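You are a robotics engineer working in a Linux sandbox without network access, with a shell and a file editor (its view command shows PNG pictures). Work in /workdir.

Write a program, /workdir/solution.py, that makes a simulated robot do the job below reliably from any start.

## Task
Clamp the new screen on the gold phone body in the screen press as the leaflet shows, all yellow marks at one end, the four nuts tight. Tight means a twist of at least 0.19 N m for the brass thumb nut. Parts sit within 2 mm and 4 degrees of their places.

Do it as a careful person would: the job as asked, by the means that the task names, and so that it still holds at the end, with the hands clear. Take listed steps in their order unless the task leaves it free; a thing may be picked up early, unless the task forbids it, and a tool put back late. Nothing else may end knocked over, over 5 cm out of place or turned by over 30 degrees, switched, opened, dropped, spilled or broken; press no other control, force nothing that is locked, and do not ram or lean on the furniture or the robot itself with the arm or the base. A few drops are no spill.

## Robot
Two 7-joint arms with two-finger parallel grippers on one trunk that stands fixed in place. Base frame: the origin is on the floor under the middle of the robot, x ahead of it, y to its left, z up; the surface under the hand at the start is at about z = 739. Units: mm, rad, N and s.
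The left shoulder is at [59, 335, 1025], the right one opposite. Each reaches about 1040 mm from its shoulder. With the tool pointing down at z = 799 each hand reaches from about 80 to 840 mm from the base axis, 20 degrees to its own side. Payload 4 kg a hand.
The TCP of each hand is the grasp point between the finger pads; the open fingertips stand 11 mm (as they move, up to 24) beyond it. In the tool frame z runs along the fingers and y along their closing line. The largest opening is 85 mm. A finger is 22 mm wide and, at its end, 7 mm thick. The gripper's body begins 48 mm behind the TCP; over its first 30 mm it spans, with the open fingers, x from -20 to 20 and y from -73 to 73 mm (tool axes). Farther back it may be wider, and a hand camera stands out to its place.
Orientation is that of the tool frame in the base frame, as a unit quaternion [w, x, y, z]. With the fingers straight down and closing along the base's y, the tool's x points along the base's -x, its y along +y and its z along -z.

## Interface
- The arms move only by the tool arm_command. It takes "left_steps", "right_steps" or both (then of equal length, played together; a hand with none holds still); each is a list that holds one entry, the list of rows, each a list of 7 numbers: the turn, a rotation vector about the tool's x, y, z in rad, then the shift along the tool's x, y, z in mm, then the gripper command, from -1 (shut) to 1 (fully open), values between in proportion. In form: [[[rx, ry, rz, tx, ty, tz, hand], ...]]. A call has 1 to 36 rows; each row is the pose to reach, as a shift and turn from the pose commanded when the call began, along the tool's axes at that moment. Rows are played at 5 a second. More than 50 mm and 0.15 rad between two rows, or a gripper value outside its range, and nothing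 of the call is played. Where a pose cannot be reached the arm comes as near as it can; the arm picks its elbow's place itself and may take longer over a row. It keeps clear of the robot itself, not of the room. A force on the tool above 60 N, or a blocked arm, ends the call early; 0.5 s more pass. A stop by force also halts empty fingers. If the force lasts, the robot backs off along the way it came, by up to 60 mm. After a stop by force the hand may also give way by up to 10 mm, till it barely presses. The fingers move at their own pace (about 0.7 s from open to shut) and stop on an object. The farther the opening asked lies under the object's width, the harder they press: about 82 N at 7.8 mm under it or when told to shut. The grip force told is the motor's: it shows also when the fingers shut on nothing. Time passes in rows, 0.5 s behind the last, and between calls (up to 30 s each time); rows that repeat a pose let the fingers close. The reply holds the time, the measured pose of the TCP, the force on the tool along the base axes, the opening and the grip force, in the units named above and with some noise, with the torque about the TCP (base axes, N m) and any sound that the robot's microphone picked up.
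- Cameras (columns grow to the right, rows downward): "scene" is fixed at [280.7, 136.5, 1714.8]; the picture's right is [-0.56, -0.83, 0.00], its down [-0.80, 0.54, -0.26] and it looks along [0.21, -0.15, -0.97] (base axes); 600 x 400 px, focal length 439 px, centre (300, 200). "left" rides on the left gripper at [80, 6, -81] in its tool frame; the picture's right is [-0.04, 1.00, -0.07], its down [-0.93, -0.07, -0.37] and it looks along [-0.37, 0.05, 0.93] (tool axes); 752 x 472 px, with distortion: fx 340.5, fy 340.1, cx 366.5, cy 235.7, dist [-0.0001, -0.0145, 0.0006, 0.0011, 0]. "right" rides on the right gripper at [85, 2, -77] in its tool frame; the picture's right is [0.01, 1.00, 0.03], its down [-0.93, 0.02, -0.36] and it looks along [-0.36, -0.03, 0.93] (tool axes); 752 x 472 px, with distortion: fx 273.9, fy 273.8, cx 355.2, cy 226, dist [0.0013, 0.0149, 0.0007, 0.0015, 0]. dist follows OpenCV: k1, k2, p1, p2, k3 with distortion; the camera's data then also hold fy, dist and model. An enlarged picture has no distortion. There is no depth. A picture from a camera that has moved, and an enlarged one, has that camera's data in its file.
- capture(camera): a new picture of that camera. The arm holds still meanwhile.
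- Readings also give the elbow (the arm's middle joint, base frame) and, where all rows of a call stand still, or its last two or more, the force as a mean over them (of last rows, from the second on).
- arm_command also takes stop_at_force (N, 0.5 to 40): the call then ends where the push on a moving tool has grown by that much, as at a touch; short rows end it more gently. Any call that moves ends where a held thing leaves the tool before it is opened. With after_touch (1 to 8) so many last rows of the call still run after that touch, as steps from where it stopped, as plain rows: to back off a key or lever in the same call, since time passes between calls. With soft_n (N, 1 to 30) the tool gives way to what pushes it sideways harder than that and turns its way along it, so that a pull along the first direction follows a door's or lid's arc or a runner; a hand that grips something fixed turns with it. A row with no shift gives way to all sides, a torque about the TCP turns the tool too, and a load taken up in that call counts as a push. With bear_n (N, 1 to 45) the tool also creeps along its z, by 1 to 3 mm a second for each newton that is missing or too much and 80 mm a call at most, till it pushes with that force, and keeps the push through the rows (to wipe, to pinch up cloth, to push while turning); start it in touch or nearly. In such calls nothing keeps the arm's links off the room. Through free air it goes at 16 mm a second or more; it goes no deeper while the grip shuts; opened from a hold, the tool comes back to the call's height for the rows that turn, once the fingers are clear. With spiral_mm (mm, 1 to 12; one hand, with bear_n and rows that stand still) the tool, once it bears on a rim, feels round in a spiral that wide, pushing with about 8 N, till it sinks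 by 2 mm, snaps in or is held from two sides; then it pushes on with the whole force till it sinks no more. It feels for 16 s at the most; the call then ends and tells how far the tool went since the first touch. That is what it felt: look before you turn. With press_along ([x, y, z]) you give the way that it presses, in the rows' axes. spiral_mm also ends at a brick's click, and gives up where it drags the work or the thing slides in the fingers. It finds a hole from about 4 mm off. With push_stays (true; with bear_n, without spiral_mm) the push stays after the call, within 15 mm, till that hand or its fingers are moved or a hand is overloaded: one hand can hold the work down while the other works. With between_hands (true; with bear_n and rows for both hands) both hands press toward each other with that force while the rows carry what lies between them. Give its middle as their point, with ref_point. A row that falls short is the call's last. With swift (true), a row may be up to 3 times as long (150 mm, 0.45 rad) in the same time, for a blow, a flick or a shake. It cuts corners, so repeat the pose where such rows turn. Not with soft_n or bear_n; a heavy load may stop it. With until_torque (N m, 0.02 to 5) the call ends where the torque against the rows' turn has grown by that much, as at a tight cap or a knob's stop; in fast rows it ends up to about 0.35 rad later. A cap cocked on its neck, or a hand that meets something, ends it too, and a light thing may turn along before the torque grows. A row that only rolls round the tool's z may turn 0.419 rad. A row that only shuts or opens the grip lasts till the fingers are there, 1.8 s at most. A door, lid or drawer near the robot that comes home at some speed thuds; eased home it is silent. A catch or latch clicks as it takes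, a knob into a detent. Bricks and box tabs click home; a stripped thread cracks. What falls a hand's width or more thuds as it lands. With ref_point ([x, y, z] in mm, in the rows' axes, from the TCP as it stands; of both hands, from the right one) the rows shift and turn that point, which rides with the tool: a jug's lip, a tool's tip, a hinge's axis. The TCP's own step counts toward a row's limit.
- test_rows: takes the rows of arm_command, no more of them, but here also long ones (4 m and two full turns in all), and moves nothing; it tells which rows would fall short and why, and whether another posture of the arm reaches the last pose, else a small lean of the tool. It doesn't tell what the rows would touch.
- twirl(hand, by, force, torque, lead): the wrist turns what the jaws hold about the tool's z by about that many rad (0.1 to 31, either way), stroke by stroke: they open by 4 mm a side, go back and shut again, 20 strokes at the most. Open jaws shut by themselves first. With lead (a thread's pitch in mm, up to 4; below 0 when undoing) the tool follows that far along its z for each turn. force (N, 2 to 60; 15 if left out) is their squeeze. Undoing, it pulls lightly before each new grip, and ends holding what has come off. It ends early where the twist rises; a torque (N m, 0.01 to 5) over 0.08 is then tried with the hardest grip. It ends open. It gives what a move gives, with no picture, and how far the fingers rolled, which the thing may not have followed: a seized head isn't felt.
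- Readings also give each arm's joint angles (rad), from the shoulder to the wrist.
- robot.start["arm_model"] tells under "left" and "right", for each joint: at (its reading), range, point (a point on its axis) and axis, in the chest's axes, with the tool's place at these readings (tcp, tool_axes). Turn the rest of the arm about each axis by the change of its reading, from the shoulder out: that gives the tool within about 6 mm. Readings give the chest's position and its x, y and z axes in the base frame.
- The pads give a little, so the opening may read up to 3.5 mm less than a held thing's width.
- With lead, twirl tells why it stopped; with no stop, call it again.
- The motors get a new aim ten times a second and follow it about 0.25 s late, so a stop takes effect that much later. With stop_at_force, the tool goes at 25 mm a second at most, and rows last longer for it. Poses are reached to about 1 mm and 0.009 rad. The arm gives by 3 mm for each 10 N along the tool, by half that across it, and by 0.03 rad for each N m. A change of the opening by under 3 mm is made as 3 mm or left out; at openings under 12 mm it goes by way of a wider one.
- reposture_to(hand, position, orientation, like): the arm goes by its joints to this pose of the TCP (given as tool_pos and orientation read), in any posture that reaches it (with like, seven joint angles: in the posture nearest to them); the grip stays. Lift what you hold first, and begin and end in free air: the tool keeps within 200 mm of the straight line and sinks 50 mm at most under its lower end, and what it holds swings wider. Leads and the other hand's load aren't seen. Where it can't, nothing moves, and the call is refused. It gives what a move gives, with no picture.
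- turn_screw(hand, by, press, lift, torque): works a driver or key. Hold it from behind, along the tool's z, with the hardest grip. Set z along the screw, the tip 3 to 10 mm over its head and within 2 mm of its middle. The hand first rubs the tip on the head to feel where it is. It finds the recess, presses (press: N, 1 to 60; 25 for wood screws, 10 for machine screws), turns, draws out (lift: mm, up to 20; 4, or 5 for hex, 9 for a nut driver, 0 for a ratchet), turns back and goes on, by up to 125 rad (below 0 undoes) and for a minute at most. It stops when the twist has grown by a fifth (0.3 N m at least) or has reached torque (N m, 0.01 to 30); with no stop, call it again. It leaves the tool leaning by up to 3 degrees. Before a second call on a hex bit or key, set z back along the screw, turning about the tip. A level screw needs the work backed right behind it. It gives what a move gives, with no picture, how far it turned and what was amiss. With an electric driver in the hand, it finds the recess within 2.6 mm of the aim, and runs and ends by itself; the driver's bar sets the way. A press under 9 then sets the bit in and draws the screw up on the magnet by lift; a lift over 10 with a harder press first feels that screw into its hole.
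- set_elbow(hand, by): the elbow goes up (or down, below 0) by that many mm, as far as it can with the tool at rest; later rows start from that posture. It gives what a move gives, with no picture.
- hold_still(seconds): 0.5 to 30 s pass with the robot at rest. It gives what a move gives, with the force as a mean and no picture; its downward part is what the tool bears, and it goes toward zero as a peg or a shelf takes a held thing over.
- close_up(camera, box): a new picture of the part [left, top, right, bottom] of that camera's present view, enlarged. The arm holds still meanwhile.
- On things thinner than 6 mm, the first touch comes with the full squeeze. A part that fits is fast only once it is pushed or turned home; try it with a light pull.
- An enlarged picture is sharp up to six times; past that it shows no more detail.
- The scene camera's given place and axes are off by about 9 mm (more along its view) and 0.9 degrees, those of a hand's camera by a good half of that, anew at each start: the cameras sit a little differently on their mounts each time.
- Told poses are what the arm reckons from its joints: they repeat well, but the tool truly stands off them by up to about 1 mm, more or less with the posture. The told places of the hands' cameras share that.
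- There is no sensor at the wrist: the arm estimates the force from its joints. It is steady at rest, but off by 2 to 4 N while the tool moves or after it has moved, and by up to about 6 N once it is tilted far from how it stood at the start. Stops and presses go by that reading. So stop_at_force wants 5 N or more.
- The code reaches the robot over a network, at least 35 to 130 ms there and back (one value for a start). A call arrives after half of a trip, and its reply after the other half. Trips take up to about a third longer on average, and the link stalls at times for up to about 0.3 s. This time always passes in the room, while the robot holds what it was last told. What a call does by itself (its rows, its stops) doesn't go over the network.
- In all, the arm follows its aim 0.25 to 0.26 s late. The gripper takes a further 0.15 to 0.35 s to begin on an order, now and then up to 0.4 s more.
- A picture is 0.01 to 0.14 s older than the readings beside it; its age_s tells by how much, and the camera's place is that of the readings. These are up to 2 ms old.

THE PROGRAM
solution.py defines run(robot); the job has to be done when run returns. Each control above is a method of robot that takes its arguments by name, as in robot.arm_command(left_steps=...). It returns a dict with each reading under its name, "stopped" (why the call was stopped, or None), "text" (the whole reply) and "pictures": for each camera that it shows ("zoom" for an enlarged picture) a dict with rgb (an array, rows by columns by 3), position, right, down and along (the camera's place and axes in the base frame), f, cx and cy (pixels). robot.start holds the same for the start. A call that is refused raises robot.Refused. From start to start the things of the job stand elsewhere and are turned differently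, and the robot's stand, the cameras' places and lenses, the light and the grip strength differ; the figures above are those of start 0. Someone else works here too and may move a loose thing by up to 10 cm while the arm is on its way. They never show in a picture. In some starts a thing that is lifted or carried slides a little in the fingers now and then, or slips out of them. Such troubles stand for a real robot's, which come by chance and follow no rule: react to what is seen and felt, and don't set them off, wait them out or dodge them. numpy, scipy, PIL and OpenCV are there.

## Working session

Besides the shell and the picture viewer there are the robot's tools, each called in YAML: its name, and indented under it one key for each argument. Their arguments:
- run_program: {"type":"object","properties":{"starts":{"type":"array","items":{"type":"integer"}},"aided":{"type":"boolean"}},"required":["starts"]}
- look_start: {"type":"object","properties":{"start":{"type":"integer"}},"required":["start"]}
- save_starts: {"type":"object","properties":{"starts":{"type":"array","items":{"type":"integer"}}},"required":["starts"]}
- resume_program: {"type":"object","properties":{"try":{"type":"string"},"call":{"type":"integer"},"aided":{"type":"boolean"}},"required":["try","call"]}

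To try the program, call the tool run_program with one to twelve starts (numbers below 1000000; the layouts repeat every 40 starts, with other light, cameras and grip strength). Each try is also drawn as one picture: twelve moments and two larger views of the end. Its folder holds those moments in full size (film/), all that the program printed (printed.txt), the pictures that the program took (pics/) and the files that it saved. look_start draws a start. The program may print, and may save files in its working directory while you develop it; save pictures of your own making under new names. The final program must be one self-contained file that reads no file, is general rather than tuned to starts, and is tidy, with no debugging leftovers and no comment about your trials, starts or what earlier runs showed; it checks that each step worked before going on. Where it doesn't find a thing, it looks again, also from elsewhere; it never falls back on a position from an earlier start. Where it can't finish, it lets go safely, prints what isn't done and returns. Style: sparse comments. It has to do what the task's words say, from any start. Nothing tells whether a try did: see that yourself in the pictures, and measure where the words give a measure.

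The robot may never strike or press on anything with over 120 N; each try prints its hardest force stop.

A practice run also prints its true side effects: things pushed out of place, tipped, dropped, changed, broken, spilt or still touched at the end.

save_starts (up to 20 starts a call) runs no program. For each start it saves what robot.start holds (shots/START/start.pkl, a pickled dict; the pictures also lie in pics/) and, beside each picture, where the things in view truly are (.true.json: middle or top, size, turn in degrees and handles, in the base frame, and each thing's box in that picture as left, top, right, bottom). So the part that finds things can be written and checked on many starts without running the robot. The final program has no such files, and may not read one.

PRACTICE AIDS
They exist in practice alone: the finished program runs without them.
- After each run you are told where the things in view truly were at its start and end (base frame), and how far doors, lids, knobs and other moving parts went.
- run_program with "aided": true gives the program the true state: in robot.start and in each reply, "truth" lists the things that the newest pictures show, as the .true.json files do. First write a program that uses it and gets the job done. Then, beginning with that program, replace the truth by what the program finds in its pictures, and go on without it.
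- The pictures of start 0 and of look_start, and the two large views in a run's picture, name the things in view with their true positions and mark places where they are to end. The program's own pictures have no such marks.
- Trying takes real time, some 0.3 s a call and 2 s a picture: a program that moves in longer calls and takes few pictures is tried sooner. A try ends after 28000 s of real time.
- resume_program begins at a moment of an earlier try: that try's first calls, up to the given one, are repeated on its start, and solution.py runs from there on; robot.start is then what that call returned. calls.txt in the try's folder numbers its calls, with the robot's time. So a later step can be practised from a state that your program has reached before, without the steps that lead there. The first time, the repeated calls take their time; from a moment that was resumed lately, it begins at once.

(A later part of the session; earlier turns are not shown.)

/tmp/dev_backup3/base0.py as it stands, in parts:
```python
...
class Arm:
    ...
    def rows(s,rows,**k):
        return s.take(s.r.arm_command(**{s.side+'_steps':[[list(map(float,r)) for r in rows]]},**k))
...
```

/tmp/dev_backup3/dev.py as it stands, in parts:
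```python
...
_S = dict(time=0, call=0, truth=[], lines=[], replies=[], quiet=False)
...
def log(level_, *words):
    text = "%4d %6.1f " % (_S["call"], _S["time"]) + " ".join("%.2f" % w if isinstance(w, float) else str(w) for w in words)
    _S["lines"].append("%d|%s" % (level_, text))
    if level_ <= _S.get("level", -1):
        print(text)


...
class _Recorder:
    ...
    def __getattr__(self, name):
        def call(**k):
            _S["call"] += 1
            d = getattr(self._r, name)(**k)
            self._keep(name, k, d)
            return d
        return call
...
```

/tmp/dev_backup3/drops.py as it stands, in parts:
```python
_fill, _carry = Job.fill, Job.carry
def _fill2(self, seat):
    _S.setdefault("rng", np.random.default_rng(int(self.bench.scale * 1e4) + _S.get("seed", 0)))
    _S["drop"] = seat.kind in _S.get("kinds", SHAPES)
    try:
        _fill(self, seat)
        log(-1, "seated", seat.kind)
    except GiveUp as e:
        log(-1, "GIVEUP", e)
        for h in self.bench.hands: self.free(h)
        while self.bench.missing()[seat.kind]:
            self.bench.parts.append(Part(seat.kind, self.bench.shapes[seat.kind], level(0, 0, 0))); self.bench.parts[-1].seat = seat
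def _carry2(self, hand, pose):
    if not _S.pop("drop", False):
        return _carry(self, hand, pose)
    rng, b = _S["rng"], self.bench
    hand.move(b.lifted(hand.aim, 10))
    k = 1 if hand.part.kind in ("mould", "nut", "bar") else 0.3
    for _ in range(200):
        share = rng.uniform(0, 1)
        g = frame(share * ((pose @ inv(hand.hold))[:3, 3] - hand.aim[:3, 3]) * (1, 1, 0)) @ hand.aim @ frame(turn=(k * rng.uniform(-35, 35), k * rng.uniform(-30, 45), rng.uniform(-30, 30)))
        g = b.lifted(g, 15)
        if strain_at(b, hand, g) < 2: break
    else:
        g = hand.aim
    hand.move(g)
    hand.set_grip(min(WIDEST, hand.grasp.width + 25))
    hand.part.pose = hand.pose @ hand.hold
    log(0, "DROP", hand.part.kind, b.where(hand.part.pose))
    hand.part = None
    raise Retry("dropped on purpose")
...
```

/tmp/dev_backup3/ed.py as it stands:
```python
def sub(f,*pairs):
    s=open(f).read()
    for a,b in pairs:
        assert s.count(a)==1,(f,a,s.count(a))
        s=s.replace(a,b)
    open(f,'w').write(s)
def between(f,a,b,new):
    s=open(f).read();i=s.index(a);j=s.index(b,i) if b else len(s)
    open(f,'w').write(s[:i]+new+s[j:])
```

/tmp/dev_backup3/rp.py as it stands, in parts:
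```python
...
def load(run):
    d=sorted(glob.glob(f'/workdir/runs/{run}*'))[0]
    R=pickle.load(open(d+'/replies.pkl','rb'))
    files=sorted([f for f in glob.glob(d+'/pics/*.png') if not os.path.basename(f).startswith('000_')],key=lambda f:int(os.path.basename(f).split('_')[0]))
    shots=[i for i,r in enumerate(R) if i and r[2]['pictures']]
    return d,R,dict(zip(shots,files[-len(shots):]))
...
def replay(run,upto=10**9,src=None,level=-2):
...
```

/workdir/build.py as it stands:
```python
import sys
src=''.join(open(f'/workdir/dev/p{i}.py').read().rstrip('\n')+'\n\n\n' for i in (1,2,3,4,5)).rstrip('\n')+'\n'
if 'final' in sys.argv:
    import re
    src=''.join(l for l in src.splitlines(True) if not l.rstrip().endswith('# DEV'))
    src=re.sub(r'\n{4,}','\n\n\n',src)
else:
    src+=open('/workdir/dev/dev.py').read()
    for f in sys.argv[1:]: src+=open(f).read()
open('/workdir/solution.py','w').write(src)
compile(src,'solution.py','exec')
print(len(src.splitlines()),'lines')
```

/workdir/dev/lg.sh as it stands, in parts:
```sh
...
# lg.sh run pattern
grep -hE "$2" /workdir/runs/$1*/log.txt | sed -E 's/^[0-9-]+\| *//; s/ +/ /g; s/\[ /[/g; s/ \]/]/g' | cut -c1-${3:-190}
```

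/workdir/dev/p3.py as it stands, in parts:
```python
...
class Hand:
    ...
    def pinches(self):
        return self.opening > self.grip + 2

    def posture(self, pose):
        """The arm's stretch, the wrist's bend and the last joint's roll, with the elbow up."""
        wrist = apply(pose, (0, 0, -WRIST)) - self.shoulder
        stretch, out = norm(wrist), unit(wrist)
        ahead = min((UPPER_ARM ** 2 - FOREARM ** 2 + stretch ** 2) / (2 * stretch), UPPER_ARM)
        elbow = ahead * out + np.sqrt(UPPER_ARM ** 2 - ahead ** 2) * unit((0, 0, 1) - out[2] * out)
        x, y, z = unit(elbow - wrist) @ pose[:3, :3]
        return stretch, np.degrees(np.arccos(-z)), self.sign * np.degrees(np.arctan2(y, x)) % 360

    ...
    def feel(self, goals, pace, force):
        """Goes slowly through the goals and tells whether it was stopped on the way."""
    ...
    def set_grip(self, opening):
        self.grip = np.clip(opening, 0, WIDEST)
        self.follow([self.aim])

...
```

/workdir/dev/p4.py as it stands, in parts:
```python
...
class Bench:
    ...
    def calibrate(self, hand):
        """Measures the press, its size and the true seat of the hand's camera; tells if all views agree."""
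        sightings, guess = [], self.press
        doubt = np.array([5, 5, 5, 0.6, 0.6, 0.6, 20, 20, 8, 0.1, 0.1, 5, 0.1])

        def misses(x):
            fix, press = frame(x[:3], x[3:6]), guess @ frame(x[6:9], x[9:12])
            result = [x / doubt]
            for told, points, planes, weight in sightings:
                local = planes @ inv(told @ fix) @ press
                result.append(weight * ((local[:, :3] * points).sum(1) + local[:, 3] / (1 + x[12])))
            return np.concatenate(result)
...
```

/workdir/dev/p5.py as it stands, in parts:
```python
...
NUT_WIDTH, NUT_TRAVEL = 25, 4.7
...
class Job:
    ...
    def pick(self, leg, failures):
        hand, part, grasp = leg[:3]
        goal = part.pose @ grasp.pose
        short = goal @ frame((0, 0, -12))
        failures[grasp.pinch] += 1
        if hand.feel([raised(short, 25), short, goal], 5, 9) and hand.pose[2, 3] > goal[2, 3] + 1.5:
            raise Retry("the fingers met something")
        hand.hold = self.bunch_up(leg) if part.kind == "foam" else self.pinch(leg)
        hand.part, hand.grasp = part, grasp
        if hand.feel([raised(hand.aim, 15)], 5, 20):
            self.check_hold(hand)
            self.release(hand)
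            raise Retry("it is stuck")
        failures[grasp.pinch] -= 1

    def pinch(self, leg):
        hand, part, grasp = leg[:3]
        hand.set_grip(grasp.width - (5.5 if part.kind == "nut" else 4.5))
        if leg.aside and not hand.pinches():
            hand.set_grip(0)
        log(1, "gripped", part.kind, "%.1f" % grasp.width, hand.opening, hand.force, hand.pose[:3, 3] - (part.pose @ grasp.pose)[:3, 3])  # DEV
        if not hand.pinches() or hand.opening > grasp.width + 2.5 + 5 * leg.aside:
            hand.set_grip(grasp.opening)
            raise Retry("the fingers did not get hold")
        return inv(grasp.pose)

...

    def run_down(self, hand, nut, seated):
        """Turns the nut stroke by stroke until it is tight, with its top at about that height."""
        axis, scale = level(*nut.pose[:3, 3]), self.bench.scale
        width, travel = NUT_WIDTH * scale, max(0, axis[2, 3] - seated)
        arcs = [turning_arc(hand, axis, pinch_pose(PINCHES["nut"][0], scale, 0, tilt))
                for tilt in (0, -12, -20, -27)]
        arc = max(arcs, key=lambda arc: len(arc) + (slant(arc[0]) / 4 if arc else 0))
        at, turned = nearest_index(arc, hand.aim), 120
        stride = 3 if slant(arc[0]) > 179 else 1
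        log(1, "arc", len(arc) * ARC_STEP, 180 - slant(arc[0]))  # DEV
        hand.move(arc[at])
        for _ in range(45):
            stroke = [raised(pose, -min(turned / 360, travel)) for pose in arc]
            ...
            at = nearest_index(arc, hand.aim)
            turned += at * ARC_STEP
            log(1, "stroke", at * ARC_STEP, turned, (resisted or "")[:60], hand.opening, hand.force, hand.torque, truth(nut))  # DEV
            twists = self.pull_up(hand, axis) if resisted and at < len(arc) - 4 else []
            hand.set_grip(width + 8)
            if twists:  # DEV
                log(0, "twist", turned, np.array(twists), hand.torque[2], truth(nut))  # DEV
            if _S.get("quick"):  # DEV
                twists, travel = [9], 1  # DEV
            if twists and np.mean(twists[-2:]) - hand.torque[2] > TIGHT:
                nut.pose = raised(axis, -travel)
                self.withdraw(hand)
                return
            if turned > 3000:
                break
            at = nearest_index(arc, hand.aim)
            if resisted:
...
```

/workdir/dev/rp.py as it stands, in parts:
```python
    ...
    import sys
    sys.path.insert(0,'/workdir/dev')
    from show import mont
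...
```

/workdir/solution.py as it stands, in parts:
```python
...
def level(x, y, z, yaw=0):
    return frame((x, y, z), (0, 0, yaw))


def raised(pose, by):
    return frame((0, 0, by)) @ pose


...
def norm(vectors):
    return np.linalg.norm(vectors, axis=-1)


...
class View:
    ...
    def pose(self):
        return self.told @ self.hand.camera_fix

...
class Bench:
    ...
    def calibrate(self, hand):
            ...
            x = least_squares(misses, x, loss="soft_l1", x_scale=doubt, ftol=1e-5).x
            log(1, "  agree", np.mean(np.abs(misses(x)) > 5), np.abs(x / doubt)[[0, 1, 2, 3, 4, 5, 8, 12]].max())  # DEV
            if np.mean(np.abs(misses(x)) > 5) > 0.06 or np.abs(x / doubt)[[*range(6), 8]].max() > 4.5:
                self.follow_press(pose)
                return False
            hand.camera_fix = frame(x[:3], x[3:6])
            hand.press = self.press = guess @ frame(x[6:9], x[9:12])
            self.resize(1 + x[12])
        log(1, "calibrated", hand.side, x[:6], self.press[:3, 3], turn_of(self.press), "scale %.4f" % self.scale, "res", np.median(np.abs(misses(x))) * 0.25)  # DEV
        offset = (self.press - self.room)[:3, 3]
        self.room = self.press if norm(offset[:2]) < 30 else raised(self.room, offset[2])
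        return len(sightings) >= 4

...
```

```bash
cd /workdir && for r in 009 010; do echo == $r; wc -l runs/$r*/log.txt; tail -45 runs/$r*/solution.py | head -60 | grep -v '^$' | tail -42; done; sed -E 's/^[0-9-]+\| *//; s/ +/ /g' runs/009*/log.txt | grep -v ' move ' | cut -c1-200 | tail -50
```

```text
== 009
32 runs/009_start0/log.txt
            self._keep(name, k, d)
            return d
        return call
_run = run
def run(robot):
    t0, c0 = _time.time(), _time.process_time()
    try:
        _run(_Recorder(robot))
    except Exception:
        log(-1, _tb.format_exc()[-900:])
    log(-1, "end: real %.0f cpu %.0f retries %d" % (_time.time() - t0, _time.process_time() - c0, sum("RETRY" in l for l in _S["lines"])))
    open("log.txt", "w").write("\n".join(_S["lines"]) + "\n")
    _pickle.dump(_S["replies"], open("replies.pkl", "wb"))
_STATE={'scale': 1.0003943800814492, 'press': [[0.10628582735703127, 0.9943333581213801, 0.0021203372586343777, 559.8373782962825], [-0.9943354169608095, 0.10628692297459519, -0.00041058734211964665, 26.74859418062892], [-0.0006336248135806252, -0.0020646868168022496, 0.9999976677912524, 757.6971518775443], [0.0, 0.0, 0.0, 1.0]], 'parts': [('foam', [[0.11361028111764693, 0.9935249043763452, 0.0009840774077327227, 554.5079934584298], [-0.993387040172782, 0.11357787556971666, 0.016800434453618687, -149.14186838265883], [0.016579880612646113, -0.0028862718245427407, 0.9998583784685832, 753.7543132928848], [0.0, 0.0, 0.0, 1.0]], None), ('body', [[0.11254026901392501, 0.9936455125346977, 0.0018119795614325407, 560.6196134866378], [-0.9936263262428653, 0.1125259117352645, 0.006681540634796247, 27.08138446860666], [0.006435188216387644, -0.002552372975320835, 0.9999760365852848, 770.5236822082795], [0.0, 0.0, 0.0, 1.0]], 2), ('nut', [[0.19221354732992393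, 0.9811242210751976, 0.021194693732969155, 567.5663865572324], [-0.9781961635091475, 0.18981954856991726, 0.08426627247421016, -289.6092593535109], [0.07865251374769978, -0.036929687248879656, 0.9962178377648467, 758.800117965116], [0.0, 0.0, 0.0, 1.0]], None), ('bar', [[0.9659225531587435, -0.2584948546394869, 0.013192097035943767, 603.1287049778985], [0.2587745416718429, 0.9655226895320842, -0.028313823148037882, -240.0010394727725], [-0.005418291411772457, 0.03076273920900472, 0.9995120289393894, 759.3626597220197], [0.0, 0.0, 0.0, 1.0]], None), ('mould', [[0.9935838245401553, -0.11304804152583708, 0.003365103168027337, 567.6265068121014], [0.11304145479252316, 0.99358807906908, 0.0020877332697119017, -42.45238010416309], [-0.003579540549958861, -0.0016939418490993553, 0.9999921586944888, 777.0667764365174], [0.0, 0.0, 0.0, 1.0]], 1), ('nut', [[0.03621837484491852, 0.9972057178850261, -0.06533747424718833, 642.5839956834026], [-0.9982760244108347, 0.03912394732264533, 0.0437526665746634, -266.0726371723389], [0.0461866691816131, 0.06364018355806268, 0.9969035653595607, 757.2451756284736], [0.0, 0.0, 0.0, 1.0]], None), ('screen', [[0.10740472318742866, 0.9942027574969021, 0.005010231789828958, 559.5310496621938], [-0.9942152603096414, 0.10740085482729675, 0.0010356398005589118, 27.005737986016925], [0.0004915327683786769, -0.005092481509237243, 0.9999869124281652, 774.2891886979987], [0.0, 0.0, 0.0, 1.0]], 3), ('nut', [[0.10410246605349766, 0.9934239684194933, 0.047660209097802164, 506.6932804320407], [-0.9881530595101852, 0.10874567033541302, -0.1082954761934356, 356.2561455328345], [-0.11276616310862804, -0.03582175530271387, 0.9929756262390282, 755.4163152246667], [0.0, 0.0, 0.0, 1.0]], None), ('bar', [[0.9999845876047148, 0.005441716922611932, 0.0011010313172107621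, 525.5050015840684], [-0.005439983664730382, 0.9999839689339112, -0.0015711310927491531, 299.12583045548234], [-0.001109563317160036, 0.0015651172854757828, 0.9999981596368702, 759.675136362833], [0.0, 0.0, 0.0, 1.0]], None), ('nut', [[0.20539247768354685, 0.9782099938750641, -0.030317288697379027, 574.2577463619589], [-0.9736801535973035, 0.20111798424964564, -0.10723112841936638, 359.79436499123716], [-0.0987972094835932, 0.05154380946637398, 0.9937717781784455, 759.7658459562829], [0.0, 0.0, 0.0, 1.0]], None), ('mould', [[-0.9941177254632605, 0.10822669990505111, 0.004114528820644152, 552.7731705920452], [-0.10822011552082814, -0.9941253432358931, 0.0017912377774742083, 95.64209420392656], [0.00428421712947816, 0.001335426440822579, 0.9999899310092115, 777.515369285983], [0.0, 0.0, 0.0, 1.0]], 0), ('plate', [[0.26784819491277506, -0.9631400324877609, 0.024872118957644237, 515.1777308647512], [0.9634568363507364, 0.2676806862967826, -0.009898215632838095, 205.77317042828048], [0.002875581853945168, 0.026614432234384155, 0.999641637301009, 757.7137449063708], [0.0, 0.0, 0.0, 1.0]], None)], 'hands': [{'aim': [[0.8650298031934316, -0.5017201449382932, -0.0005794395837736924, 360.15], [-0.5017201449382932, -0.8650299832174884, 0.00015587767630108226, 396.9440159264402], [-0.000579439583773727, 0.00015587767630095375, -0.9999998199759432, 987.5480063142811], [0.0, 0.0, 0.0, 1.0]], 'grip': 65.02287404472406, 'mount': [[-0.04160450930050648, -0.9275930777038627, -0.371268295174447, 81.10000000000002], [0.996708992944768, -0.06440636917626542, 0.04922400829429015, 6.599999999999994], [-0.06957189223306935, -0.36799850788475574, 0.927219957726161, -81.40000000000009], [0.0, 0.0, 0.0, 1.0]], 'camera_fix': [[0.9999785699963051, -0.003867062054559836, -0.005282554231710835, 3.0525190957251005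], [0.00392599483318954, 0.9999296639968873, 0.011191676534000118, 1.471642333273986], [0.005238903770308405, -0.011212175976950385, 0.9999234175661391, 1.8409743131878127], [0.0, 0.0, 0.0, 1.0]], 'press': [[0.10628582735703127, 0.9943333581213801, 0.0021203372586343777, 559.8373782962825], [-0.9943354169608095, 0.10628692297459519, -0.00041058734211964665, 26.74859418062892], [-0.0006336248135806252, -0.0020646868168022496, 0.9999976677912524, 757.6971518775443], [0.0, 0.0, 0.0, 1.0]], 'hold': [[0.9999936300118243, 0.0018732204488903054, -0.003038252939910998, 0.26650761619892904], [0.0018713918851075272, -0.9999980661868214, -0.0006045783893305523, -0.4805110695582471], [-0.003039379573099673, 0.0005988887762767547, -0.9999952017405103, 15.060571022161184], [0.0, 0.0, 0.0, 1.0]], 'parked': True, 'part': None}, {'aim': [[-0.11258319993793009, 0.993640177503408, -0.002054444628623653, 554.6054187720827], [0.9934892182571543, 0.11252932244118743, -0.017785522137845806, -148.9616009716896], [-0.01744122411198793, -0.004043419582889506, -0.9998397143840367, 843.5111586510635], [0.0, 0.0, 0.0, 1.0]], 'grip': 67, 'mount': [[0.010852805755286573, -0.9325217226007319, -0.36095076324202746, 84.04862085413737], [0.9994357143400995, 0.02159117000747582, -0.025730804091636802, 1.486116641650085], [0.03178788304892194, -0.360467832483666, 0.9322298387392428, -77.2652625042125], [0.0, 0.0, 0.0, 1.0]], 'camera_fix': [[0.9999986909973875, -0.001120504300156672, 0.001167250455121709, -0.43975220390503655], [0.0011138962891396942, 0.9999834378471049, 0.005646526945153859, 0.6685611268118754], [-0.0011735580806642033, -0.005645219357884878, 0.9999833769917541, -1.2832518852940114], [0.0, 0.0, 0.0, 1.0]], 'press': [[0.11373094314008173, 0.9935078395997756, 0.0027285941900457105, 560.161396354715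], [-0.9935115708317719, 0.11373002416858215, 0.000490128553407431, 26.62134206538521], [0.00017662347704180433, -0.002766632682553673, 0.9999961572664903, 757.2926821329579], [0.0, 0.0, 0.0, 1.0]], 'hold': [[-0.9999881777053339, 0.0019462732752053642, -0.0044560599078542285, 0.21323294261089387], [0.001917092367549497, 0.9999767532658638, 0.00654352234756311, 0.33035519714849215], [0.0044686918016844535, 0.006534902309675118, -0.9999686624316695, 12.662013287548689], [0.0, 0.0, 0.0, 1.0]], 'parked': False, 'part': None}]}
def _run(robot):
    robot.start["pictures"]={c:robot.capture(camera=c)["pictures"][c] for c in("left","right")}
    robot.start["arm_model"]={c:dict(point=[0,(58.5,335*k,0)]) for c,k in(("left",1),("right",-1))}
    job=Job(robot);b=job.bench;b.resize(_STATE["scale"]);b.press=np.array(_STATE["press"])
    for k,p,s in _STATE["parts"]:
        b.parts.append(Part(k,b.shapes[k],np.array(p)));b.parts[-1].seat=None if s is None else SEATS[s]
    for h,s in zip(b.hands,_STATE["hands"]):
        for k,v in s.items(): setattr(h,k,np.array(v) if isinstance(v,list) else v)
        h.part=None if s["part"] is None else b.parts[s["part"]]
    experiment(job)
def experiment(job):
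    _S["level"]=1
    b=job.bench;L,R=b.hands;foam=[p for p in b.parts if p.kind=="foam"][0]
    def T(): return [(t["centre"],t["foot_top_z"],t["tilt"]) for t in _S["truth"] if "foam" in t["name"]]
    hover=R.aim.copy();c=foam.pose[:3,3]
    board=b.press[2,3]+b.board
    L.grip=85
    L.move(frame(c+(-70,170,110))@pointing_down(250,35))
    for w in (52,48,42):
        R.set_grip(68)
        goal=level(c[0],c[1],board+2+fingertip(w),heading(hover@DOWN))@DOWN
        R.feel([raised(goal,35),goal],5,9)
        R.set_grip(w);R.look();log(1,w,R.opening,R.force,_S["replies"][-2][2]["right_grasp_force"],T())
        R.move(raised(goal,70));R.look();L.look(apply(R.pose,[(70*i,40*j,40) for i,j in CORNERS]));log(1,"up",R.pose[2,3]-fingertip(w),T())
        R.feel([raised(goal,2)],5,9)
        R.set_grip(68);R.move(hover);R.look();log(1,"back",T())
== 010
17 runs/010_start0/log.txt
        _run(_Recorder(robot))
    except Exception:
        log(-1, _tb.format_exc()[-900:])
    log(-1, "end: real %.0f cpu %.0f retries %d" % (_time.time() - t0, _time.process_time() - c0, sum("RETRY" in l for l in _S["lines"])))
    open("log.txt", "w").write("\n".join(_S["lines"]) + "\n")
    _pickle.dump(_S["replies"], open("replies.pkl", "wb"))
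_STATE={'scale': 1.0003943800814492, 'press': [[0.10628582735703127, 0.9943333581213801, 0.0021203372586343777, 559.8373782962825], [-0.9943354169608095, 0.10628692297459519, -0.00041058734211964665, 26.74859418062892], [-0.0006336248135806252, -0.0020646868168022496, 0.9999976677912524, 757.6971518775443], [0.0, 0.0, 0.0, 1.0]], 'parts': [('foam', [[0.11361028111764693, 0.9935249043763452, 0.0009840774077327227, 554.5079934584298], [-0.993387040172782, 0.11357787556971666, 0.016800434453618687, -149.14186838265883], [0.016579880612646113, -0.0028862718245427407, 0.9998583784685832, 753.7543132928848], [0.0, 0.0, 0.0, 1.0]], None), ('body', [[0.11254026901392501, 0.9936455125346977, 0.0018119795614325407, 560.6196134866378], [-0.9936263262428653, 0.1125259117352645, 0.006681540634796247, 27.08138446860666], [0.006435188216387644, -0.002552372975320835, 0.9999760365852848, 770.5236822082795], [0.0, 0.0, 0.0, 1.0]], 2), ('nut', [[0.19221354732992393, 0.9811242210751976, 0.021194693732969155, 567.5663865572324], [-0.9781961635091475, 0.18981954856991726, 0.08426627247421016, -289.6092593535109], [0.07865251374769978, -0.036929687248879656, 0.9962178377648467, 758.800117965116], [0.0, 0.0, 0.0, 1.0]], None), ('bar', [[0.9659225531587435, -0.2584948546394869, 0.013192097035943767, 603.1287049778985], [0.2587745416718429, 0.9655226895320842, -0.028313823148037882, -240.0010394727725], [-0.005418291411772457, 0.03076273920900472, 0.9995120289393894, 759.3626597220197], [0.0, 0.0, 0.0, 1.0]], None), ('mould', [[0.9935838245401553, -0.11304804152583708, 0.003365103168027337, 567.6265068121014], [0.11304145479252316, 0.99358807906908, 0.0020877332697119017, -42.45238010416309], [-0.003579540549958861, -0.0016939418490993553, 0.9999921586944888, 777.0667764365174], [0.0, 0.0, 0.0,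 1.0]], 1), ('nut', [[0.03621837484491852, 0.9972057178850261, -0.06533747424718833, 642.5839956834026], [-0.9982760244108347, 0.03912394732264533, 0.0437526665746634, -266.0726371723389], [0.0461866691816131, 0.06364018355806268, 0.9969035653595607, 757.2451756284736], [0.0, 0.0, 0.0, 1.0]], None), ('screen', [[0.10740472318742866, 0.9942027574969021, 0.005010231789828958, 559.5310496621938], [-0.9942152603096414, 0.10740085482729675, 0.0010356398005589118, 27.005737986016925], [0.0004915327683786769, -0.005092481509237243, 0.9999869124281652, 774.2891886979987], [0.0, 0.0, 0.0, 1.0]], 3), ('nut', [[0.10410246605349766, 0.9934239684194933, 0.047660209097802164, 506.6932804320407], [-0.9881530595101852, 0.10874567033541302, -0.1082954761934356, 356.2561455328345], [-0.11276616310862804, -0.03582175530271387, 0.9929756262390282, 755.4163152246667], [0.0, 0.0, 0.0, 1.0]], None), ('bar', [[0.9999845876047148, 0.005441716922611932, 0.0011010313172107621, 525.5050015840684], [-0.005439983664730382, 0.9999839689339112, -0.0015711310927491531, 299.12583045548234], [-0.001109563317160036, 0.0015651172854757828, 0.9999981596368702, 759.675136362833], [0.0, 0.0, 0.0, 1.0]], None), ('nut', [[0.20539247768354685, 0.9782099938750641, -0.030317288697379027, 574.2577463619589], [-0.9736801535973035, 0.20111798424964564, -0.10723112841936638, 359.79436499123716], [-0.0987972094835932, 0.05154380946637398, 0.9937717781784455, 759.7658459562829], [0.0, 0.0, 0.0, 1.0]], None), ('mould', [[-0.9941177254632605, 0.10822669990505111, 0.004114528820644152, 552.7731705920452], [-0.10822011552082814, -0.9941253432358931, 0.0017912377774742083, 95.64209420392656], [0.00428421712947816, 0.001335426440822579, 0.9999899310092115, 777.515369285983], [0.0, 0.0, 0.0, 1.0]], 0), ('plate', [[0.26784819491277506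, -0.9631400324877609, 0.024872118957644237, 515.1777308647512], [0.9634568363507364, 0.2676806862967826, -0.009898215632838095, 205.77317042828048], [0.002875581853945168, 0.026614432234384155, 0.999641637301009, 757.7137449063708], [0.0, 0.0, 0.0, 1.0]], None)], 'hands': [{'aim': [[0.8650298031934316, -0.5017201449382932, -0.0005794395837736924, 360.15], [-0.5017201449382932, -0.8650299832174884, 0.00015587767630108226, 396.9440159264402], [-0.000579439583773727, 0.00015587767630095375, -0.9999998199759432, 987.5480063142811], [0.0, 0.0, 0.0, 1.0]], 'grip': 65.02287404472406, 'mount': [[-0.04160450930050648, -0.9275930777038627, -0.371268295174447, 81.10000000000002], [0.996708992944768, -0.06440636917626542, 0.04922400829429015, 6.599999999999994], [-0.06957189223306935, -0.36799850788475574, 0.927219957726161, -81.40000000000009], [0.0, 0.0, 0.0, 1.0]], 'camera_fix': [[0.9999785699963051, -0.003867062054559836, -0.005282554231710835, 3.0525190957251005], [0.00392599483318954, 0.9999296639968873, 0.011191676534000118, 1.471642333273986], [0.005238903770308405, -0.011212175976950385, 0.9999234175661391, 1.8409743131878127], [0.0, 0.0, 0.0, 1.0]], 'press': [[0.10628582735703127, 0.9943333581213801, 0.0021203372586343777, 559.8373782962825], [-0.9943354169608095, 0.10628692297459519, -0.00041058734211964665, 26.74859418062892], [-0.0006336248135806252, -0.0020646868168022496, 0.9999976677912524, 757.6971518775443], [0.0, 0.0, 0.0, 1.0]], 'hold': [[0.9999936300118243, 0.0018732204488903054, -0.003038252939910998, 0.26650761619892904], [0.0018713918851075272, -0.9999980661868214, -0.0006045783893305523, -0.4805110695582471], [-0.003039379573099673, 0.0005988887762767547, -0.9999952017405103, 15.060571022161184], [0.0, 0.0, 0.0, 1.0]], 'parked': True, 'part': None}, {'aim':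 [[-0.11258319993793009, 0.993640177503408, -0.002054444628623653, 554.6054187720827], [0.9934892182571543, 0.11252932244118743, -0.017785522137845806, -148.9616009716896], [-0.01744122411198793, -0.004043419582889506, -0.9998397143840367, 843.5111586510635], [0.0, 0.0, 0.0, 1.0]], 'grip': 67, 'mount': [[0.010852805755286573, -0.9325217226007319, -0.36095076324202746, 84.04862085413737], [0.9994357143400995, 0.02159117000747582, -0.025730804091636802, 1.486116641650085], [0.03178788304892194, -0.360467832483666, 0.9322298387392428, -77.2652625042125], [0.0, 0.0, 0.0, 1.0]], 'camera_fix': [[0.9999986909973875, -0.001120504300156672, 0.001167250455121709, -0.43975220390503655], [0.0011138962891396942, 0.9999834378471049, 0.005646526945153859, 0.6685611268118754], [-0.0011735580806642033, -0.005645219357884878, 0.9999833769917541, -1.2832518852940114], [0.0, 0.0, 0.0, 1.0]], 'press': [[0.11373094314008173, 0.9935078395997756, 0.0027285941900457105, 560.161396354715], [-0.9935115708317719, 0.11373002416858215, 0.000490128553407431, 26.62134206538521], [0.00017662347704180433, -0.002766632682553673, 0.9999961572664903, 757.2926821329579], [0.0, 0.0, 0.0, 1.0]], 'hold': [[-0.9999881777053339, 0.0019462732752053642, -0.0044560599078542285, 0.21323294261089387], [0.001917092367549497, 0.9999767532658638, 0.00654352234756311, 0.33035519714849215], [0.0044686918016844535, 0.006534902309675118, -0.9999686624316695, 12.662013287548689], [0.0, 0.0, 0.0, 1.0]], 'parked': False, 'part': None}]}
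def _run(robot):
    robot.start["pictures"]={c:robot.capture(camera=c)["pictures"][c] for c in("left","right")}
    robot.start["arm_model"]={c:dict(point=[0,(58.5,335*k,0)]) for c,k in(("left",1),("right",-1))}
    job=Job(robot);b=job.bench;b.resize(_STATE["scale"]);b.press=np.array(_STATE["press"])
    for k,p,s in _STATE["parts"]:
        b.parts.append(Part(k,b.shapes[k],np.array(p)));b.parts[-1].seat=None if s is None else SEATS[s]
    for h,s in zip(b.hands,_STATE["hands"]):
        for k,v in s.items(): setattr(h,k,np.array(v) if isinstance(v,list) else v)
        h.part=None if s["part"] is None else b.parts[s["part"]]
    experiment(job)
def experiment(job):
    _S["level"]=0
    b=job.bench;L,R=b.hands;foam=[p for p in b.parts if p.kind=="foam"][0]
    def T(): return [(t["centre"],t["foot_top_z"],t["tilt"],t["yaw"]) for t in _S["truth"] if "foam" in t["name"]]
    yaw=heading(R.aim@DOWN)-heading(foam.pose);yaw=180*round(yaw/180)
    floor=b.press[2,3]+b.board
    seat=R.press@job.seat_pose(SEATS[4])
    L.grip=85
    L.move(frame(apply(b.press,(-170,-170,110)))@pointing_down(heading(b.press)+45+360,45))
    for w,up in ((38,2),(38,1),(30,1),(20,1),(44,1),(34,1)):
        R.set_grip(68)
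        c=foam.pose[:3,3]
        goal=level(c[0],c[1],floor+up+fingertip(w),heading(foam.pose)+yaw)@DOWN
        R.feel([raised(goal,35),goal],5,9)
        for g in np.linspace(58,w,3): R.set_grip(g)
        R.look();log(0,w,R.opening,R.force,_S["replies"][-2][2]["right_grasp_force"],T())
        goal=level(*seat[:2,3],b.press[2,3]+15.6+1.5+fingertip(w),heading(seat)+yaw)@DOWN
        R.move(b.lifted(R.aim,25));R.move(b.lifted(goal,25));R.look();L.look(apply(R.pose,[(80*i,50*j,z) for i,j in CORNERS for z in(0,60)]));log(0,"up",R.pose[2,3]-fingertip(w),T())
        R.feel([goal],4,9);R.look();log(0,"down",T())
        for g in np.linspace(w,64,4)[1:]: R.set_grip(g)
        R.move(b.lifted(goal));foam.pose=seat
        try: job.locate(R,foam)
        except Retry: pass
        log(0,"placed",b.where(foam.pose),T())
        floor=b.press[2,3]+15.6
7 166.7 52 52.1 [-0.4 -1. 2.5] 0.00 [([555.0, -149.0, 753.0], [744.0, 763.0], 0)]
10 168.4 up 816.74 [([557.0, -153.0, 752.0], [745.0, 758.0], 4)]
14 174.9 back [([557.0, -153.0, 752.0], [745.0, 758.0], 4)]
18 181.1 48 48.3 [-0.4 1.1 2.1] 0.10 [([554.0, -154.0, 756.0], [743.0, 769.0], 7)]
21 182.8 up 816.71 [([553.0, -143.0, 752.0], [746.0, 758.0], 3)]
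25 189.1 back [([553.0, -143.0, 752.0], [746.0, 758.0], 3)]
29 199.3 42 42.6 [ 1.1 -0.4 2.4] 0.20 [([555.0, -143.0, 756.0], [743.0, 769.0], 5)]
32 201.0 up 816.77 [([555.0, -149.0, 817.0], [795.0, 839.0], 7)]
36 207.5 back [([555.0, -144.0, 751.0], [744.0, 759.0], 2)]
36 207.5 end: real 91 cpu 1 retries 0
```

```bash
cd /workdir && python - <<'E'
import sys;sys.path.insert(0,'dev')
from rp import *
d,R,F=load('008')
o=[]
for i in list(range(176,260))+list(range(296,385)):
    n,k,r=R[i]
    if n!='arm_command': continue
    s='left' if 'left_steps' in k else 'right';rows=np.array(k[s+'_steps'][0]);p=r[s+'_tool_pos']
    t=[t['yaw'] for t in r['truth'] if 'nut' in t['name'] and abs(t['centre'][0]-p[0])+abs(t['centre'][1]-p[1])<20]
    P=[t['yaw'] for t in r['truth'] if 'screen press' in t['name']]
    if r[s+'_opening']<28: print(i,len(rows),'rz %.0f'%np.degrees(rows[-1,2]),'g%.0f'%((rows[-1,6]+1)*42.5),r[s+'_opening'],r[s+'_grasp_force'],'Tz',r[s+'_ft_torque'][2],'j7 %.1f'%np.degrees(r[s+'_joint angles'][6]),t,P,bool(r['stopped']))
E
```

```text
176 14 rz 315 g18 23.9 47.5 Tz -0.06 j7 -151.8 [-39.0] [-84.0] False
180 1 rz 0 g18 23.9 47.8 Tz -0.15 j7 109.9 [-38.0] [-84.0] False
181 14 rz 315 g18 23.9 47.4 Tz 0.11 j7 -103.7 [69.0] [-84.0] True
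182 1 rz -0 g0 23.9 80.2 Tz 0.14 j7 -103.7 [69.0] [-84.0] False
183 5 rz 8 g0 23.9 79.7 Tz 0.12 j7 -110.8 [62.0] [-84.0] False
200 1 rz -0 g18 25.1 56.3 Tz 0.07 j7 107.3 [62.0] [-84.0] False
201 14 rz 315 g18 23.9 48.5 Tz -0.5 j7 -121.3 [135.0] [-84.0] True
202 1 rz 0 g0 23.9 79.5 Tz -0.41 j7 -120.7 [136.0] [-84.0] False
203 5 rz 8 g0 23.9 79.2 Tz 0.35 j7 -127.2 [131.0] [-84.0] False
220 1 rz 0 g18 25.1 64.0 Tz -0.16 j7 107.2 [131.0] [-84.0] False
221 14 rz 315 g18 23.9 44.6 Tz -0.51 j7 96.6 [127.0] [-84.0] True
222 1 rz -0 g0 23.9 79.5 Tz -0.33 j7 97.1 [127.0] [-84.0] False
223 5 rz 8 g0 23.9 79.8 Tz 0.31 j7 90.8 [123.0] [-84.0] False
240 1 rz 0 g18 25.8 63.1 Tz -0.16 j7 107.2 [122.0] [-84.0] False
241 14 rz 315 g18 23.9 44.3 Tz -0.05 j7 91.3 [122.0] [-84.0] True
242 1 rz 0 g0 23.9 79.4 Tz 0.04 j7 91.5 [122.0] [-84.0] False
243 5 rz 8 g0 24.3 80.2 Tz 0.53 j7 85.6 [117.0] [-84.0] False
298 1 rz 0 g18 23.9 47.7 Tz -0.07 j7 133.5 [-38.0] [-84.0] False
299 14 rz 315 g18 23.9 47.7 Tz -0.28 j7 37.5 [-171.0] [-84.0] True
300 1 rz -0 g0 23.9 79.7 Tz 0.15 j7 37.9 [-171.0] [-84.0] False
301 5 rz 8 g0 23.9 79.5 Tz 0.18 j7 31.7 [-178.0] [-84.0] False
318 1 rz 0 g18 24.3 48.0 Tz -0.28 j7 135.7 [-178.0] [-84.0] False
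319 14 rz 315 g18 23.9 45.7 Tz -0.37 j7 131.1 [179.0] [-84.0] True
320 1 rz 0 g0 23.9 79.7 Tz -0.27 j7 131.7 [179.0] [-84.0] False
321 5 rz 8 g0 23.9 79.7 Tz 0.58 j7 125.7 [175.0] [-84.0] False
338 1 rz 0 g18 25.5 62.7 Tz -0.15 j7 137.4 [174.0] [-84.0] False
339 14 rz 315 g18 24.3 45.8 Tz -0.57 j7 126.8 [168.0] [-84.0] True
340 1 rz -0 g0 24.3 79.7 Tz -0.5 j7 127.6 [169.0] [-84.0] False
341 5 rz 8 g0 23.9 78.8 Tz 0.5 j7 122.0 [166.0] [-84.0] False
358 1 rz -0 g18 25.8 63.2 Tz 0.01 j7 137.9 [165.0] [-84.0] False
359 14 rz 315 g18 23.9 44.4 Tz -0.28 j7 121.6 [163.0] [-84.0] True
360 1 rz -0 g0 23.9 79.4 Tz -0.03 j7 121.7 [163.0] [-84.0] False
361 5 rz 8 g0 24.3 80.8 Tz 0.69 j7 116.0 [158.0] [-84.0] False
378 1 rz 0 g18 25.5 64.0 Tz -0.13 j7 137.8 [157.0] [-84.0] False
379 14 rz 315 g18 25.5 64.6 Tz -0.2 j7 136.8 [157.0] [-84.0] True
380 1 rz 0 g0 25.5 80.7 Tz 0.17 j7 137.4 [157.0] [-84.0] False
381 5 rz 8 g0 25.8 81.5 Tz 0.26 j7 130.5 [156.0] [-84.0] False
```

```bash
cd /workdir && python - <<'E'
import sys;sys.path.insert(0,'dev')
from ed import *
f='dev/p5.py'
sub(f,("hand.feel([raised(hand.aim, 15)], 5, 20)","hand.feel([raised(hand.aim, 15)], 5, 13)"),
('''        if leg.aside and not hand.pinches():
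            hand.set_grip(0)
''','''        while leg.aside and hand.grip > 0 and not hand.pinches() and not hand.deflected():
            hand.set_grip(hand.grip - 12)
'''),
('''        if not hand.pinches() or hand.opening > grasp.width + 2.5 + 5 * leg.aside:
''','''        if not hand.pinches() or hand.deflected() or hand.opening > grasp.width + 2.5 + 5 * leg.aside:
'''),
('''    def run_down(self, hand, nut, seated):
        """Turns the nut stroke by stroke until it is tight, with its top at about that height."""
        axis, scale = level(*nut.pose[:3, 3]), self.bench.scale
        width, travel = NUT_WIDTH * scale, max(0, axis[2, 3] - seated)
''','''    def run_down(self, hand, nut, seat):
        """Turns the nut stroke by stroke until it is tight."""
        scale = self.bench.scale
        width, travel = NUT_WIDTH * scale, np.clip((nut.pose - seat)[2, 3], 0, NUT_TRAVEL * scale)
        axis = raised(level(*seat[:3, 3]), travel)
'''),
("twists, travel = [9], 1  # DEV","twists, travel = [9], min(travel, 2.2)  # DEV"))
sub('dev/p3.py',('''    def posture(self, pose):''','''    def deflected(self):
        return norm((self.pose - self.aim)[:2, 3]) > 5

    def posture(self, pose):'''))
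sub('dev/dev.py',('''            _S["call"] += 1
''','''            _S["call"] += 1
            if _S["time"] > _S.get("cap", 2000):
                raise RuntimeError("cap")
'''))
between('dev/drops.py',"    try:\n","def _carry2",'''    _fill(self, seat)
    log(0, "seated", seat.kind)
''')
E
python build.py && export OMP_NUM_THREADS=1 && timeout 500 python dev/t2.py 17 8 && cat > dev/t4.py <<'E'
# replays the first calls of a run with the present code
import sys;sys.path.insert(0,'/workdir/dev')
from rp import *
for run in sys.argv[2:]:
    G,job,fits=replay(run,int(sys.argv[1]),'/workdir/solution.py')
    for l in G['_S']['lines']:
        if any(w in l for w in('found','calibrated','inspect')): print(' '.join(l.split())[2:])
    print([' '.join(l.split()[4:]) for l in G['_S']['lines'] if 'agree' in l])
E
python dev/t4.py 37 015_start4 015_start10
```

```text
1651 lines
17 [690. -21. 760.] sc 0.95 [ 1.  4. -2.] 1.0s | 5 4 5 4 moR:9/t21,0w72 moR:6/t14,0w72 boR:5/t0,0 scL:9/t0,-5 foR:5/t0,0 plL:5/t7,0 baL:5/t7,0 baR:4/t0,0 nuR:5/t7,0a165 nuR:4/t0,0a322 nuL:6/t14,0a142 nuL:4/t0,0a322 5.9s
8 [674. -59. 753.] sc 0.96 [-7.  5.  5.] 0.8s | 5 4 5 4 moR:7/t14,0w73 moR:8/t14,0w73 boL:4/t7,0 scL:inf/t7,0R8 foR:4/t0,0 plR:3/t0,0 baR:5/t0,0 baL:6/t14,0 nuR:9/t0,0a322 nuR:9/t0,0a315 nuL:11/t14,0a142 nuL:9/t0,0a322 10.6s
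replay diverges at 36 arm_command close_up
 13 22.7 calibrated right [ 5.55 1.08 -14.62 0.56 -0.19 -0.16] [546.63 -71.05 766.86] [ 0.18 0.15 -95.74] scale 0.9883 res 0.14
 17 27.5 found foam (177.0 -23.3 -0.5 y0.0 s0.1) 0.99 T[0.8 0.2 0.3] yaw -96.0/-96 tilt 0
 17 27.5 found nut (320.4 -9.5 1.2 y-0.8 s0.1) 0.80 T[ 0.1 0.2 -1.1] yaw 18.0/-97 tilt 0
 17 27.5 found bar (269.1 32.7 3.1 y95.0 s0.1) 0.76 T[ 0.3 -0.1 0.1] yaw 89.0/-1 tilt 0
 17 27.5 found mould (52.3 90.8 7.3 y0.1 s0.1) 0.75 T[0.2 1. 0.1] yaw 174.0/-96 tilt 0
 17 27.5 found nut (319.1 67.7 1.5 y-0.2 s0.1) 0.73 T[ 1.1 -0.3 -0.7] yaw -76.0/-96 tilt 0
 17 27.5 found plate (167.9 64.8 2.3 y17.0 s0.1) 0.64 T[ 1.3 1.4 -0.4] yaw 102.0/-79 tilt 0
 30 52.0 calibrated left [ 0.33 3.35 12.41 -0.39 0.09 0.48] [546.56 -70.93 767.22] [ 0.06 0.09 -96.26] scale 0.9916 res 0.17
 34 56.8 found body (-167.0 -28.8 2.8 y175.8 s0.3) 0.95 T[-0.9 1.3 1.6] yaw 80.0/80 tilt 0
 34 56.8 found screen (-179.4 59.8 -2.0 y-168.1 s0.4) 0.94 T[-0.5 -0.1 1.1] yaw 96.0/96 tilt 0
 34 56.8 found nut (-329.2 35.8 1.6 y-6.1 s0.1) 0.86 T[1.1 0.4 1.4] yaw -65.0/-102 tilt 0
 34 56.8 found nut (-321.4 -31.0 1.2 y3.2 s0.1) 0.83 T[0.8 0.9 1. ] yaw -117.0/-93 tilt 0
 34 56.8 found mould (-65.9 91.9 7.6 y2.6 s0.3) 0.79 T[-1.4 0. 1. ] yaw 176.0/-94 tilt 0
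 34 56.8 found bar (-283.9 17.2 0.4 y108.2 s0.5) 0.66 T[-0.4 0.4 1.1] yaw -77.0/12 tilt 5
['0.00 1.11', '0.00 1.75', '0.00 2.82', '0.00 2.87', '0.00 2.91', '0.00 2.92', '0.00 0.89', '0.00 3.63', '0.00 2.56', '0.00 2.55', '0.00 2.50', '0.00 2.48']
 13 22.2 calibrated right [ 0.7 0.05 4.51 -0.42 0.34 0.24] [636.52 -16.88 758.31] [ 0.24 0.03 -87.08] scale 0.9803 res 0.15
 17 26.7 found foam (182.4 -23.5 -1.1 y-0.0 s0.0) 0.98 T[ 1.3 -0.3 1.1] yaw -87.0/-87 tilt 0
 17 26.7 found nut (314.8 -33.9 1.1 y0.0 s0.1) 0.96 T[ 0.7 -0. -0.5] yaw 14.0/-87 tilt 0
 17 26.7 found body (197.9 69.0 2.0 y-166.3 s0.2) 0.93 T[ 0.5 -0. 0.2] yaw 106.0/107 tilt 0
 17 26.7 found bar (282.3 14.2 1.7 y71.5 s0.1) 0.84 T[ 1.1 -0.1 -0.7] yaw 74.0/-16 tilt 0
 17 26.7 found mould (69.3 88.2 6.3 y-11.3 s0.2) 0.79 T[ 0.4 0.1 -0.2] yaw 172.0/-98 tilt 0
 17 26.7 found nut (349.0 29.7 1.1 y0.0 s0.1) 0.72 T[ 0.9 0.1 -0.5] yaw 16.0/-87 tilt 0
 30 50.9 calibrated left [-4.03 5.9 -0.15 -0.08 -0.45 0.21] [635.85 -17.54 758.36] [ 0.2 0.11 -87.38] scale 0.9879 res 0.14
 34 55.4 found screen (-179.9 55.8 -3.5 y-14.5 s0.1) 0.97 T[-0.6 -0.3 0.1] yaw -102.0/-102 tilt 0
 34 55.4 found nut (-337.9 28.9 0.8 y-1.6 s0.0) 0.86 T[0.3 0.4 1.4] yaw 16.0/-89 tilt 0
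 34 55.4 found nut (-328.8 -38.2 0.8 y0.0 s0.1) 0.82 T[-0.3 0.2 1.3] yaw -125.0/-87 tilt 0
 34 55.4 found mould (-64.0 117.4 6.4 y-161.7 s0.1) 0.80 T[-0.8 -0.3 0.3] yaw 21.0/111 tilt 0
 34 55.4 found plate (-170.2 -33.3 0.1 y0.4 s0.3) 0.77 T[-0.2 -0. -0.9] yaw 93.0/-87 tilt 0
 34 55.4 found bar (-282.0 13.3 1.5 y90.0 s0.0) 0.76 T[ 0.2 -0.2 0.9] yaw -87.0/3 tilt 0
['0.00 0.62', '0.00 0.76', '0.00 0.82', '0.00 0.75', '0.00 0.87', '0.00 0.90', '0.00 0.46', '0.00 0.72', '0.00 1.20', '0.00 1.27', '0.00 1.27', '0.00 1.18']
```

```bash
cd /workdir && sed -i 's/doubt = np.array(\[5, 5, 5, 0.6/doubt = np.array([5, 5, 9, 0.6/' dev/p4.py && python build.py
```

```text
1651 lines
```

run_program:
  starts: [17,8]
  aided: true

```text
start 17: the program ran to its end; ended at 2000 s after 1290 calls; force stops 0; side effects: pr nut is still touched; picture: runs/016_start17/film.png
truly, at the start (base frame, mm): green mould end middle [794.0, 17.0, 759.0], turned -177.0 degrees; blue clamp bar middle [748.0, 253.0, 759.0], turned 93.0 degrees; green mould end middle [795.0, -113.0, 759.0], turned 18.0 degrees; blue clamp bar middle [686.0, -308.0, 759.0], turned -121.0 degrees; gold phone body middle [745.0, -223.0, 759.0], turned 56.0 degrees; new white screen middle [773.0, 153.0, 757.0], turned -94.0 degrees; orange foam pad middle [647.0, -201.0, 755.0], turned -96.0 degrees; black pressure plate middle [677.0, 156.0, 759.0], turned -78.0 degrees; brass thumb nut middle [716.0, 311.0, 754.0], turned -163.0 degrees; brass thumb nut middle [760.0, 301.0, 754.0], turned 103.0 degrees; brass thumb nut middle [644.0, -358.0, 754.0], turned -164.0 degrees; brass thumb nut middle [690.0, -364.0, 754.0], turned -174.0 degrees; screen press middle [690.0, -21.0, 775.0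], turned -96.0 degrees; grey job board middle [719.0, -24.0, 749.0], turned -96.0 degrees
truly, at the end (base frame, mm): green mould end middle [698.0, 36.0, 771.0], turned 83.0 degrees; blue clamp bar middle [695.0, 8.0, 792.0], turned 83.0 degrees; green mould end middle [683.0, -79.0, 771.0], turned -98.0 degrees; blue clamp bar middle [687.0, -51.0, 792.0], turned -98.0 degrees; gold phone body middle [691.0, -21.0, 769.0], turned -97.0 degrees; new white screen middle [691.0, -22.0, 774.0], turned -98.0 degrees; orange foam pad middle [691.0, -21.0, 778.0], turned -97.0 degrees; black pressure plate middle [690.0, -22.0, 784.0], turned -98.0 degrees; brass thumb nut middle [717.0, 311.0, 754.0], turned -163.0 degrees; brass thumb nut middle [761.0, 300.0, 754.0], turned 103.0 degrees; brass thumb nut middle [731.0, -57.0, 802.0], turned 2.0 degrees; brass thumb nut middle [641.0, -46.0, 802.0], turned -10.0 degrees; screen press middle [690.0, -21.0, 775.0], turned -97.0 degrees; grey job board middle [720.0, -24.0, 749.0], turned -96.0 degrees; leaflet middle [1003.0, -95.0, 875.0], turned -105.0 degrees
Trying the nut again: it does not get tight
Trying the nut again: it does not get tight
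1291 2000.4 iew, seat.entry * self.bench.scale, planner.failures)
    ~~~~~~~~^^^^^^^^^^^^^^^^^^^^^^^^^^^^^^^^^^^^^^^^^^^^^^^^^^^^^^^^^^^^
  File "solution.py", line 1312, in fit
    self.run_down(hand, leg.part, hand.press @ leg.place)
    ~~~~~~~~~~~~~^^^^^^^^^^^^^^^^^^^^^^^^^^^^^^^^^^^^^^^^
  File "solution.py", line 1547, in run_down
    twists = self.pull_up(hand, axis) if resisted and at < len(arc) - 4 else []
             ~~~~~~~~~~~~^^^^^^^^^^^^
  File "solution.py", line 1569, in pull_up
    hand.follow([axis @ level(0, 0, 0, -yaw) @ inv(axis) @ hand.aim for yaw in (3, 6)])
    ~~~~~~~~~~~^^^^^^^^^^^^^^^^^^^^^^^^^^^^^^^^^^^^^^^^^^^^^^^^^^^^^^^^^^^^^^^^^^^^^^^^
  File "solution.py", line 688, in follow
    reply = self.robot.arm_command(**{f"{self.side}_steps": [np.array(rows[1:]).tolist()]}, **options)
  File "solution.py", line 1633, in call
    raise RuntimeError("cap")
RuntimeError: cap

1291 2000.4 end: real 4837 cpu 22 retries 2

start 8: the program ran to its end; ended at 948 s after 417 calls; force stops 0; side effects: none; picture: runs/016_start8/film.png
truly, at the start (base frame, mm): green mould end middle [765.0, -5.0, 752.0], turned 177.0 degrees; blue clamp bar middle [697.0, 227.0, 752.0], turned -92.0 degrees; green mould end middle [769.0, -103.0, 752.0], turned 171.0 degrees; blue clamp bar middle [681.0, -346.0, 752.0], turned -92.0 degrees; gold phone body middle [635.0, 125.0, 752.0], turned -83.0 degrees; new white screen middle [746.0, 119.0, 750.0], turned 92.0 degrees; orange foam pad middle [644.0, -243.0, 748.0], turned -92.0 degrees; black pressure plate middle [733.0, -245.0, 752.0], turned -92.0 degrees; brass thumb nut middle [674.0, 287.0, 747.0], turned 135.0 degrees; brass thumb nut middle [719.0, 273.0, 747.0], turned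 168.0 degrees; brass thumb nut middle [630.0, -388.0, 747.0], turned 9.0 degrees; brass thumb nut middle [719.0, -416.0, 747.0], turned 163.0 degrees; screen press middle [674.0, -59.0, 768.0], turned -92.0 degrees; grey job board middle [704.0, -60.0, 742.0], turned -92.0 degrees; blue contact plate middle [611.0, -521.0, 751.0], turned -95.0 degrees; green radio board middle [692.0, -528.0, 751.0], turned -95.0 degrees
truly, at the end (base frame, mm): green mould end middle [677.0, -3.0, 765.0], turned 85.0 degrees; blue clamp bar middle [670.0, -92.0, 785.0], turned -94.0 degrees; green mould end middle [668.0, -119.0, 765.0], turned -94.0 degrees; blue clamp bar middle [675.0, -31.0, 785.0], turned -95.0 degrees; gold phone body middle [672.0, -61.0, 762.0], turned -94.0 degrees; new white screen middle [672.0, -61.0, 767.0], turned -94.0 degrees; orange foam pad middle [672.0, -60.0, 771.0], turned -94.0 degrees; black pressure plate middle [673.0, -61.0, 777.0], turned -94.0 degrees; brass thumb nut middle [720.0, -34.0, 796.0], turned 72.0 degrees; brass thumb nut middle [629.0, -27.0, 796.0], turned 115.0 degrees; brass thumb nut middle [624.0, -88.0, 796.0], turned 44.0 degrees; brass thumb nut middle [716.0, -95.0, 796.0], turned -115.0 degrees; blue contact plate middle [611.0, -521.0, 751.0], turned -95.0 degrees; green radio board middle [692.0, -528.0, 751.0], turned -95.0 degrees; test fixture middle [621.0, -660.0, 761.0], turned -95.0 degrees; beige job board middle [646.0, -662.0, 743.0], turned -95.0 degrees
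Trying the nut again: the fingers did not get hold
 417  948.0 end: real 1900 cpu 31 retries 1
```

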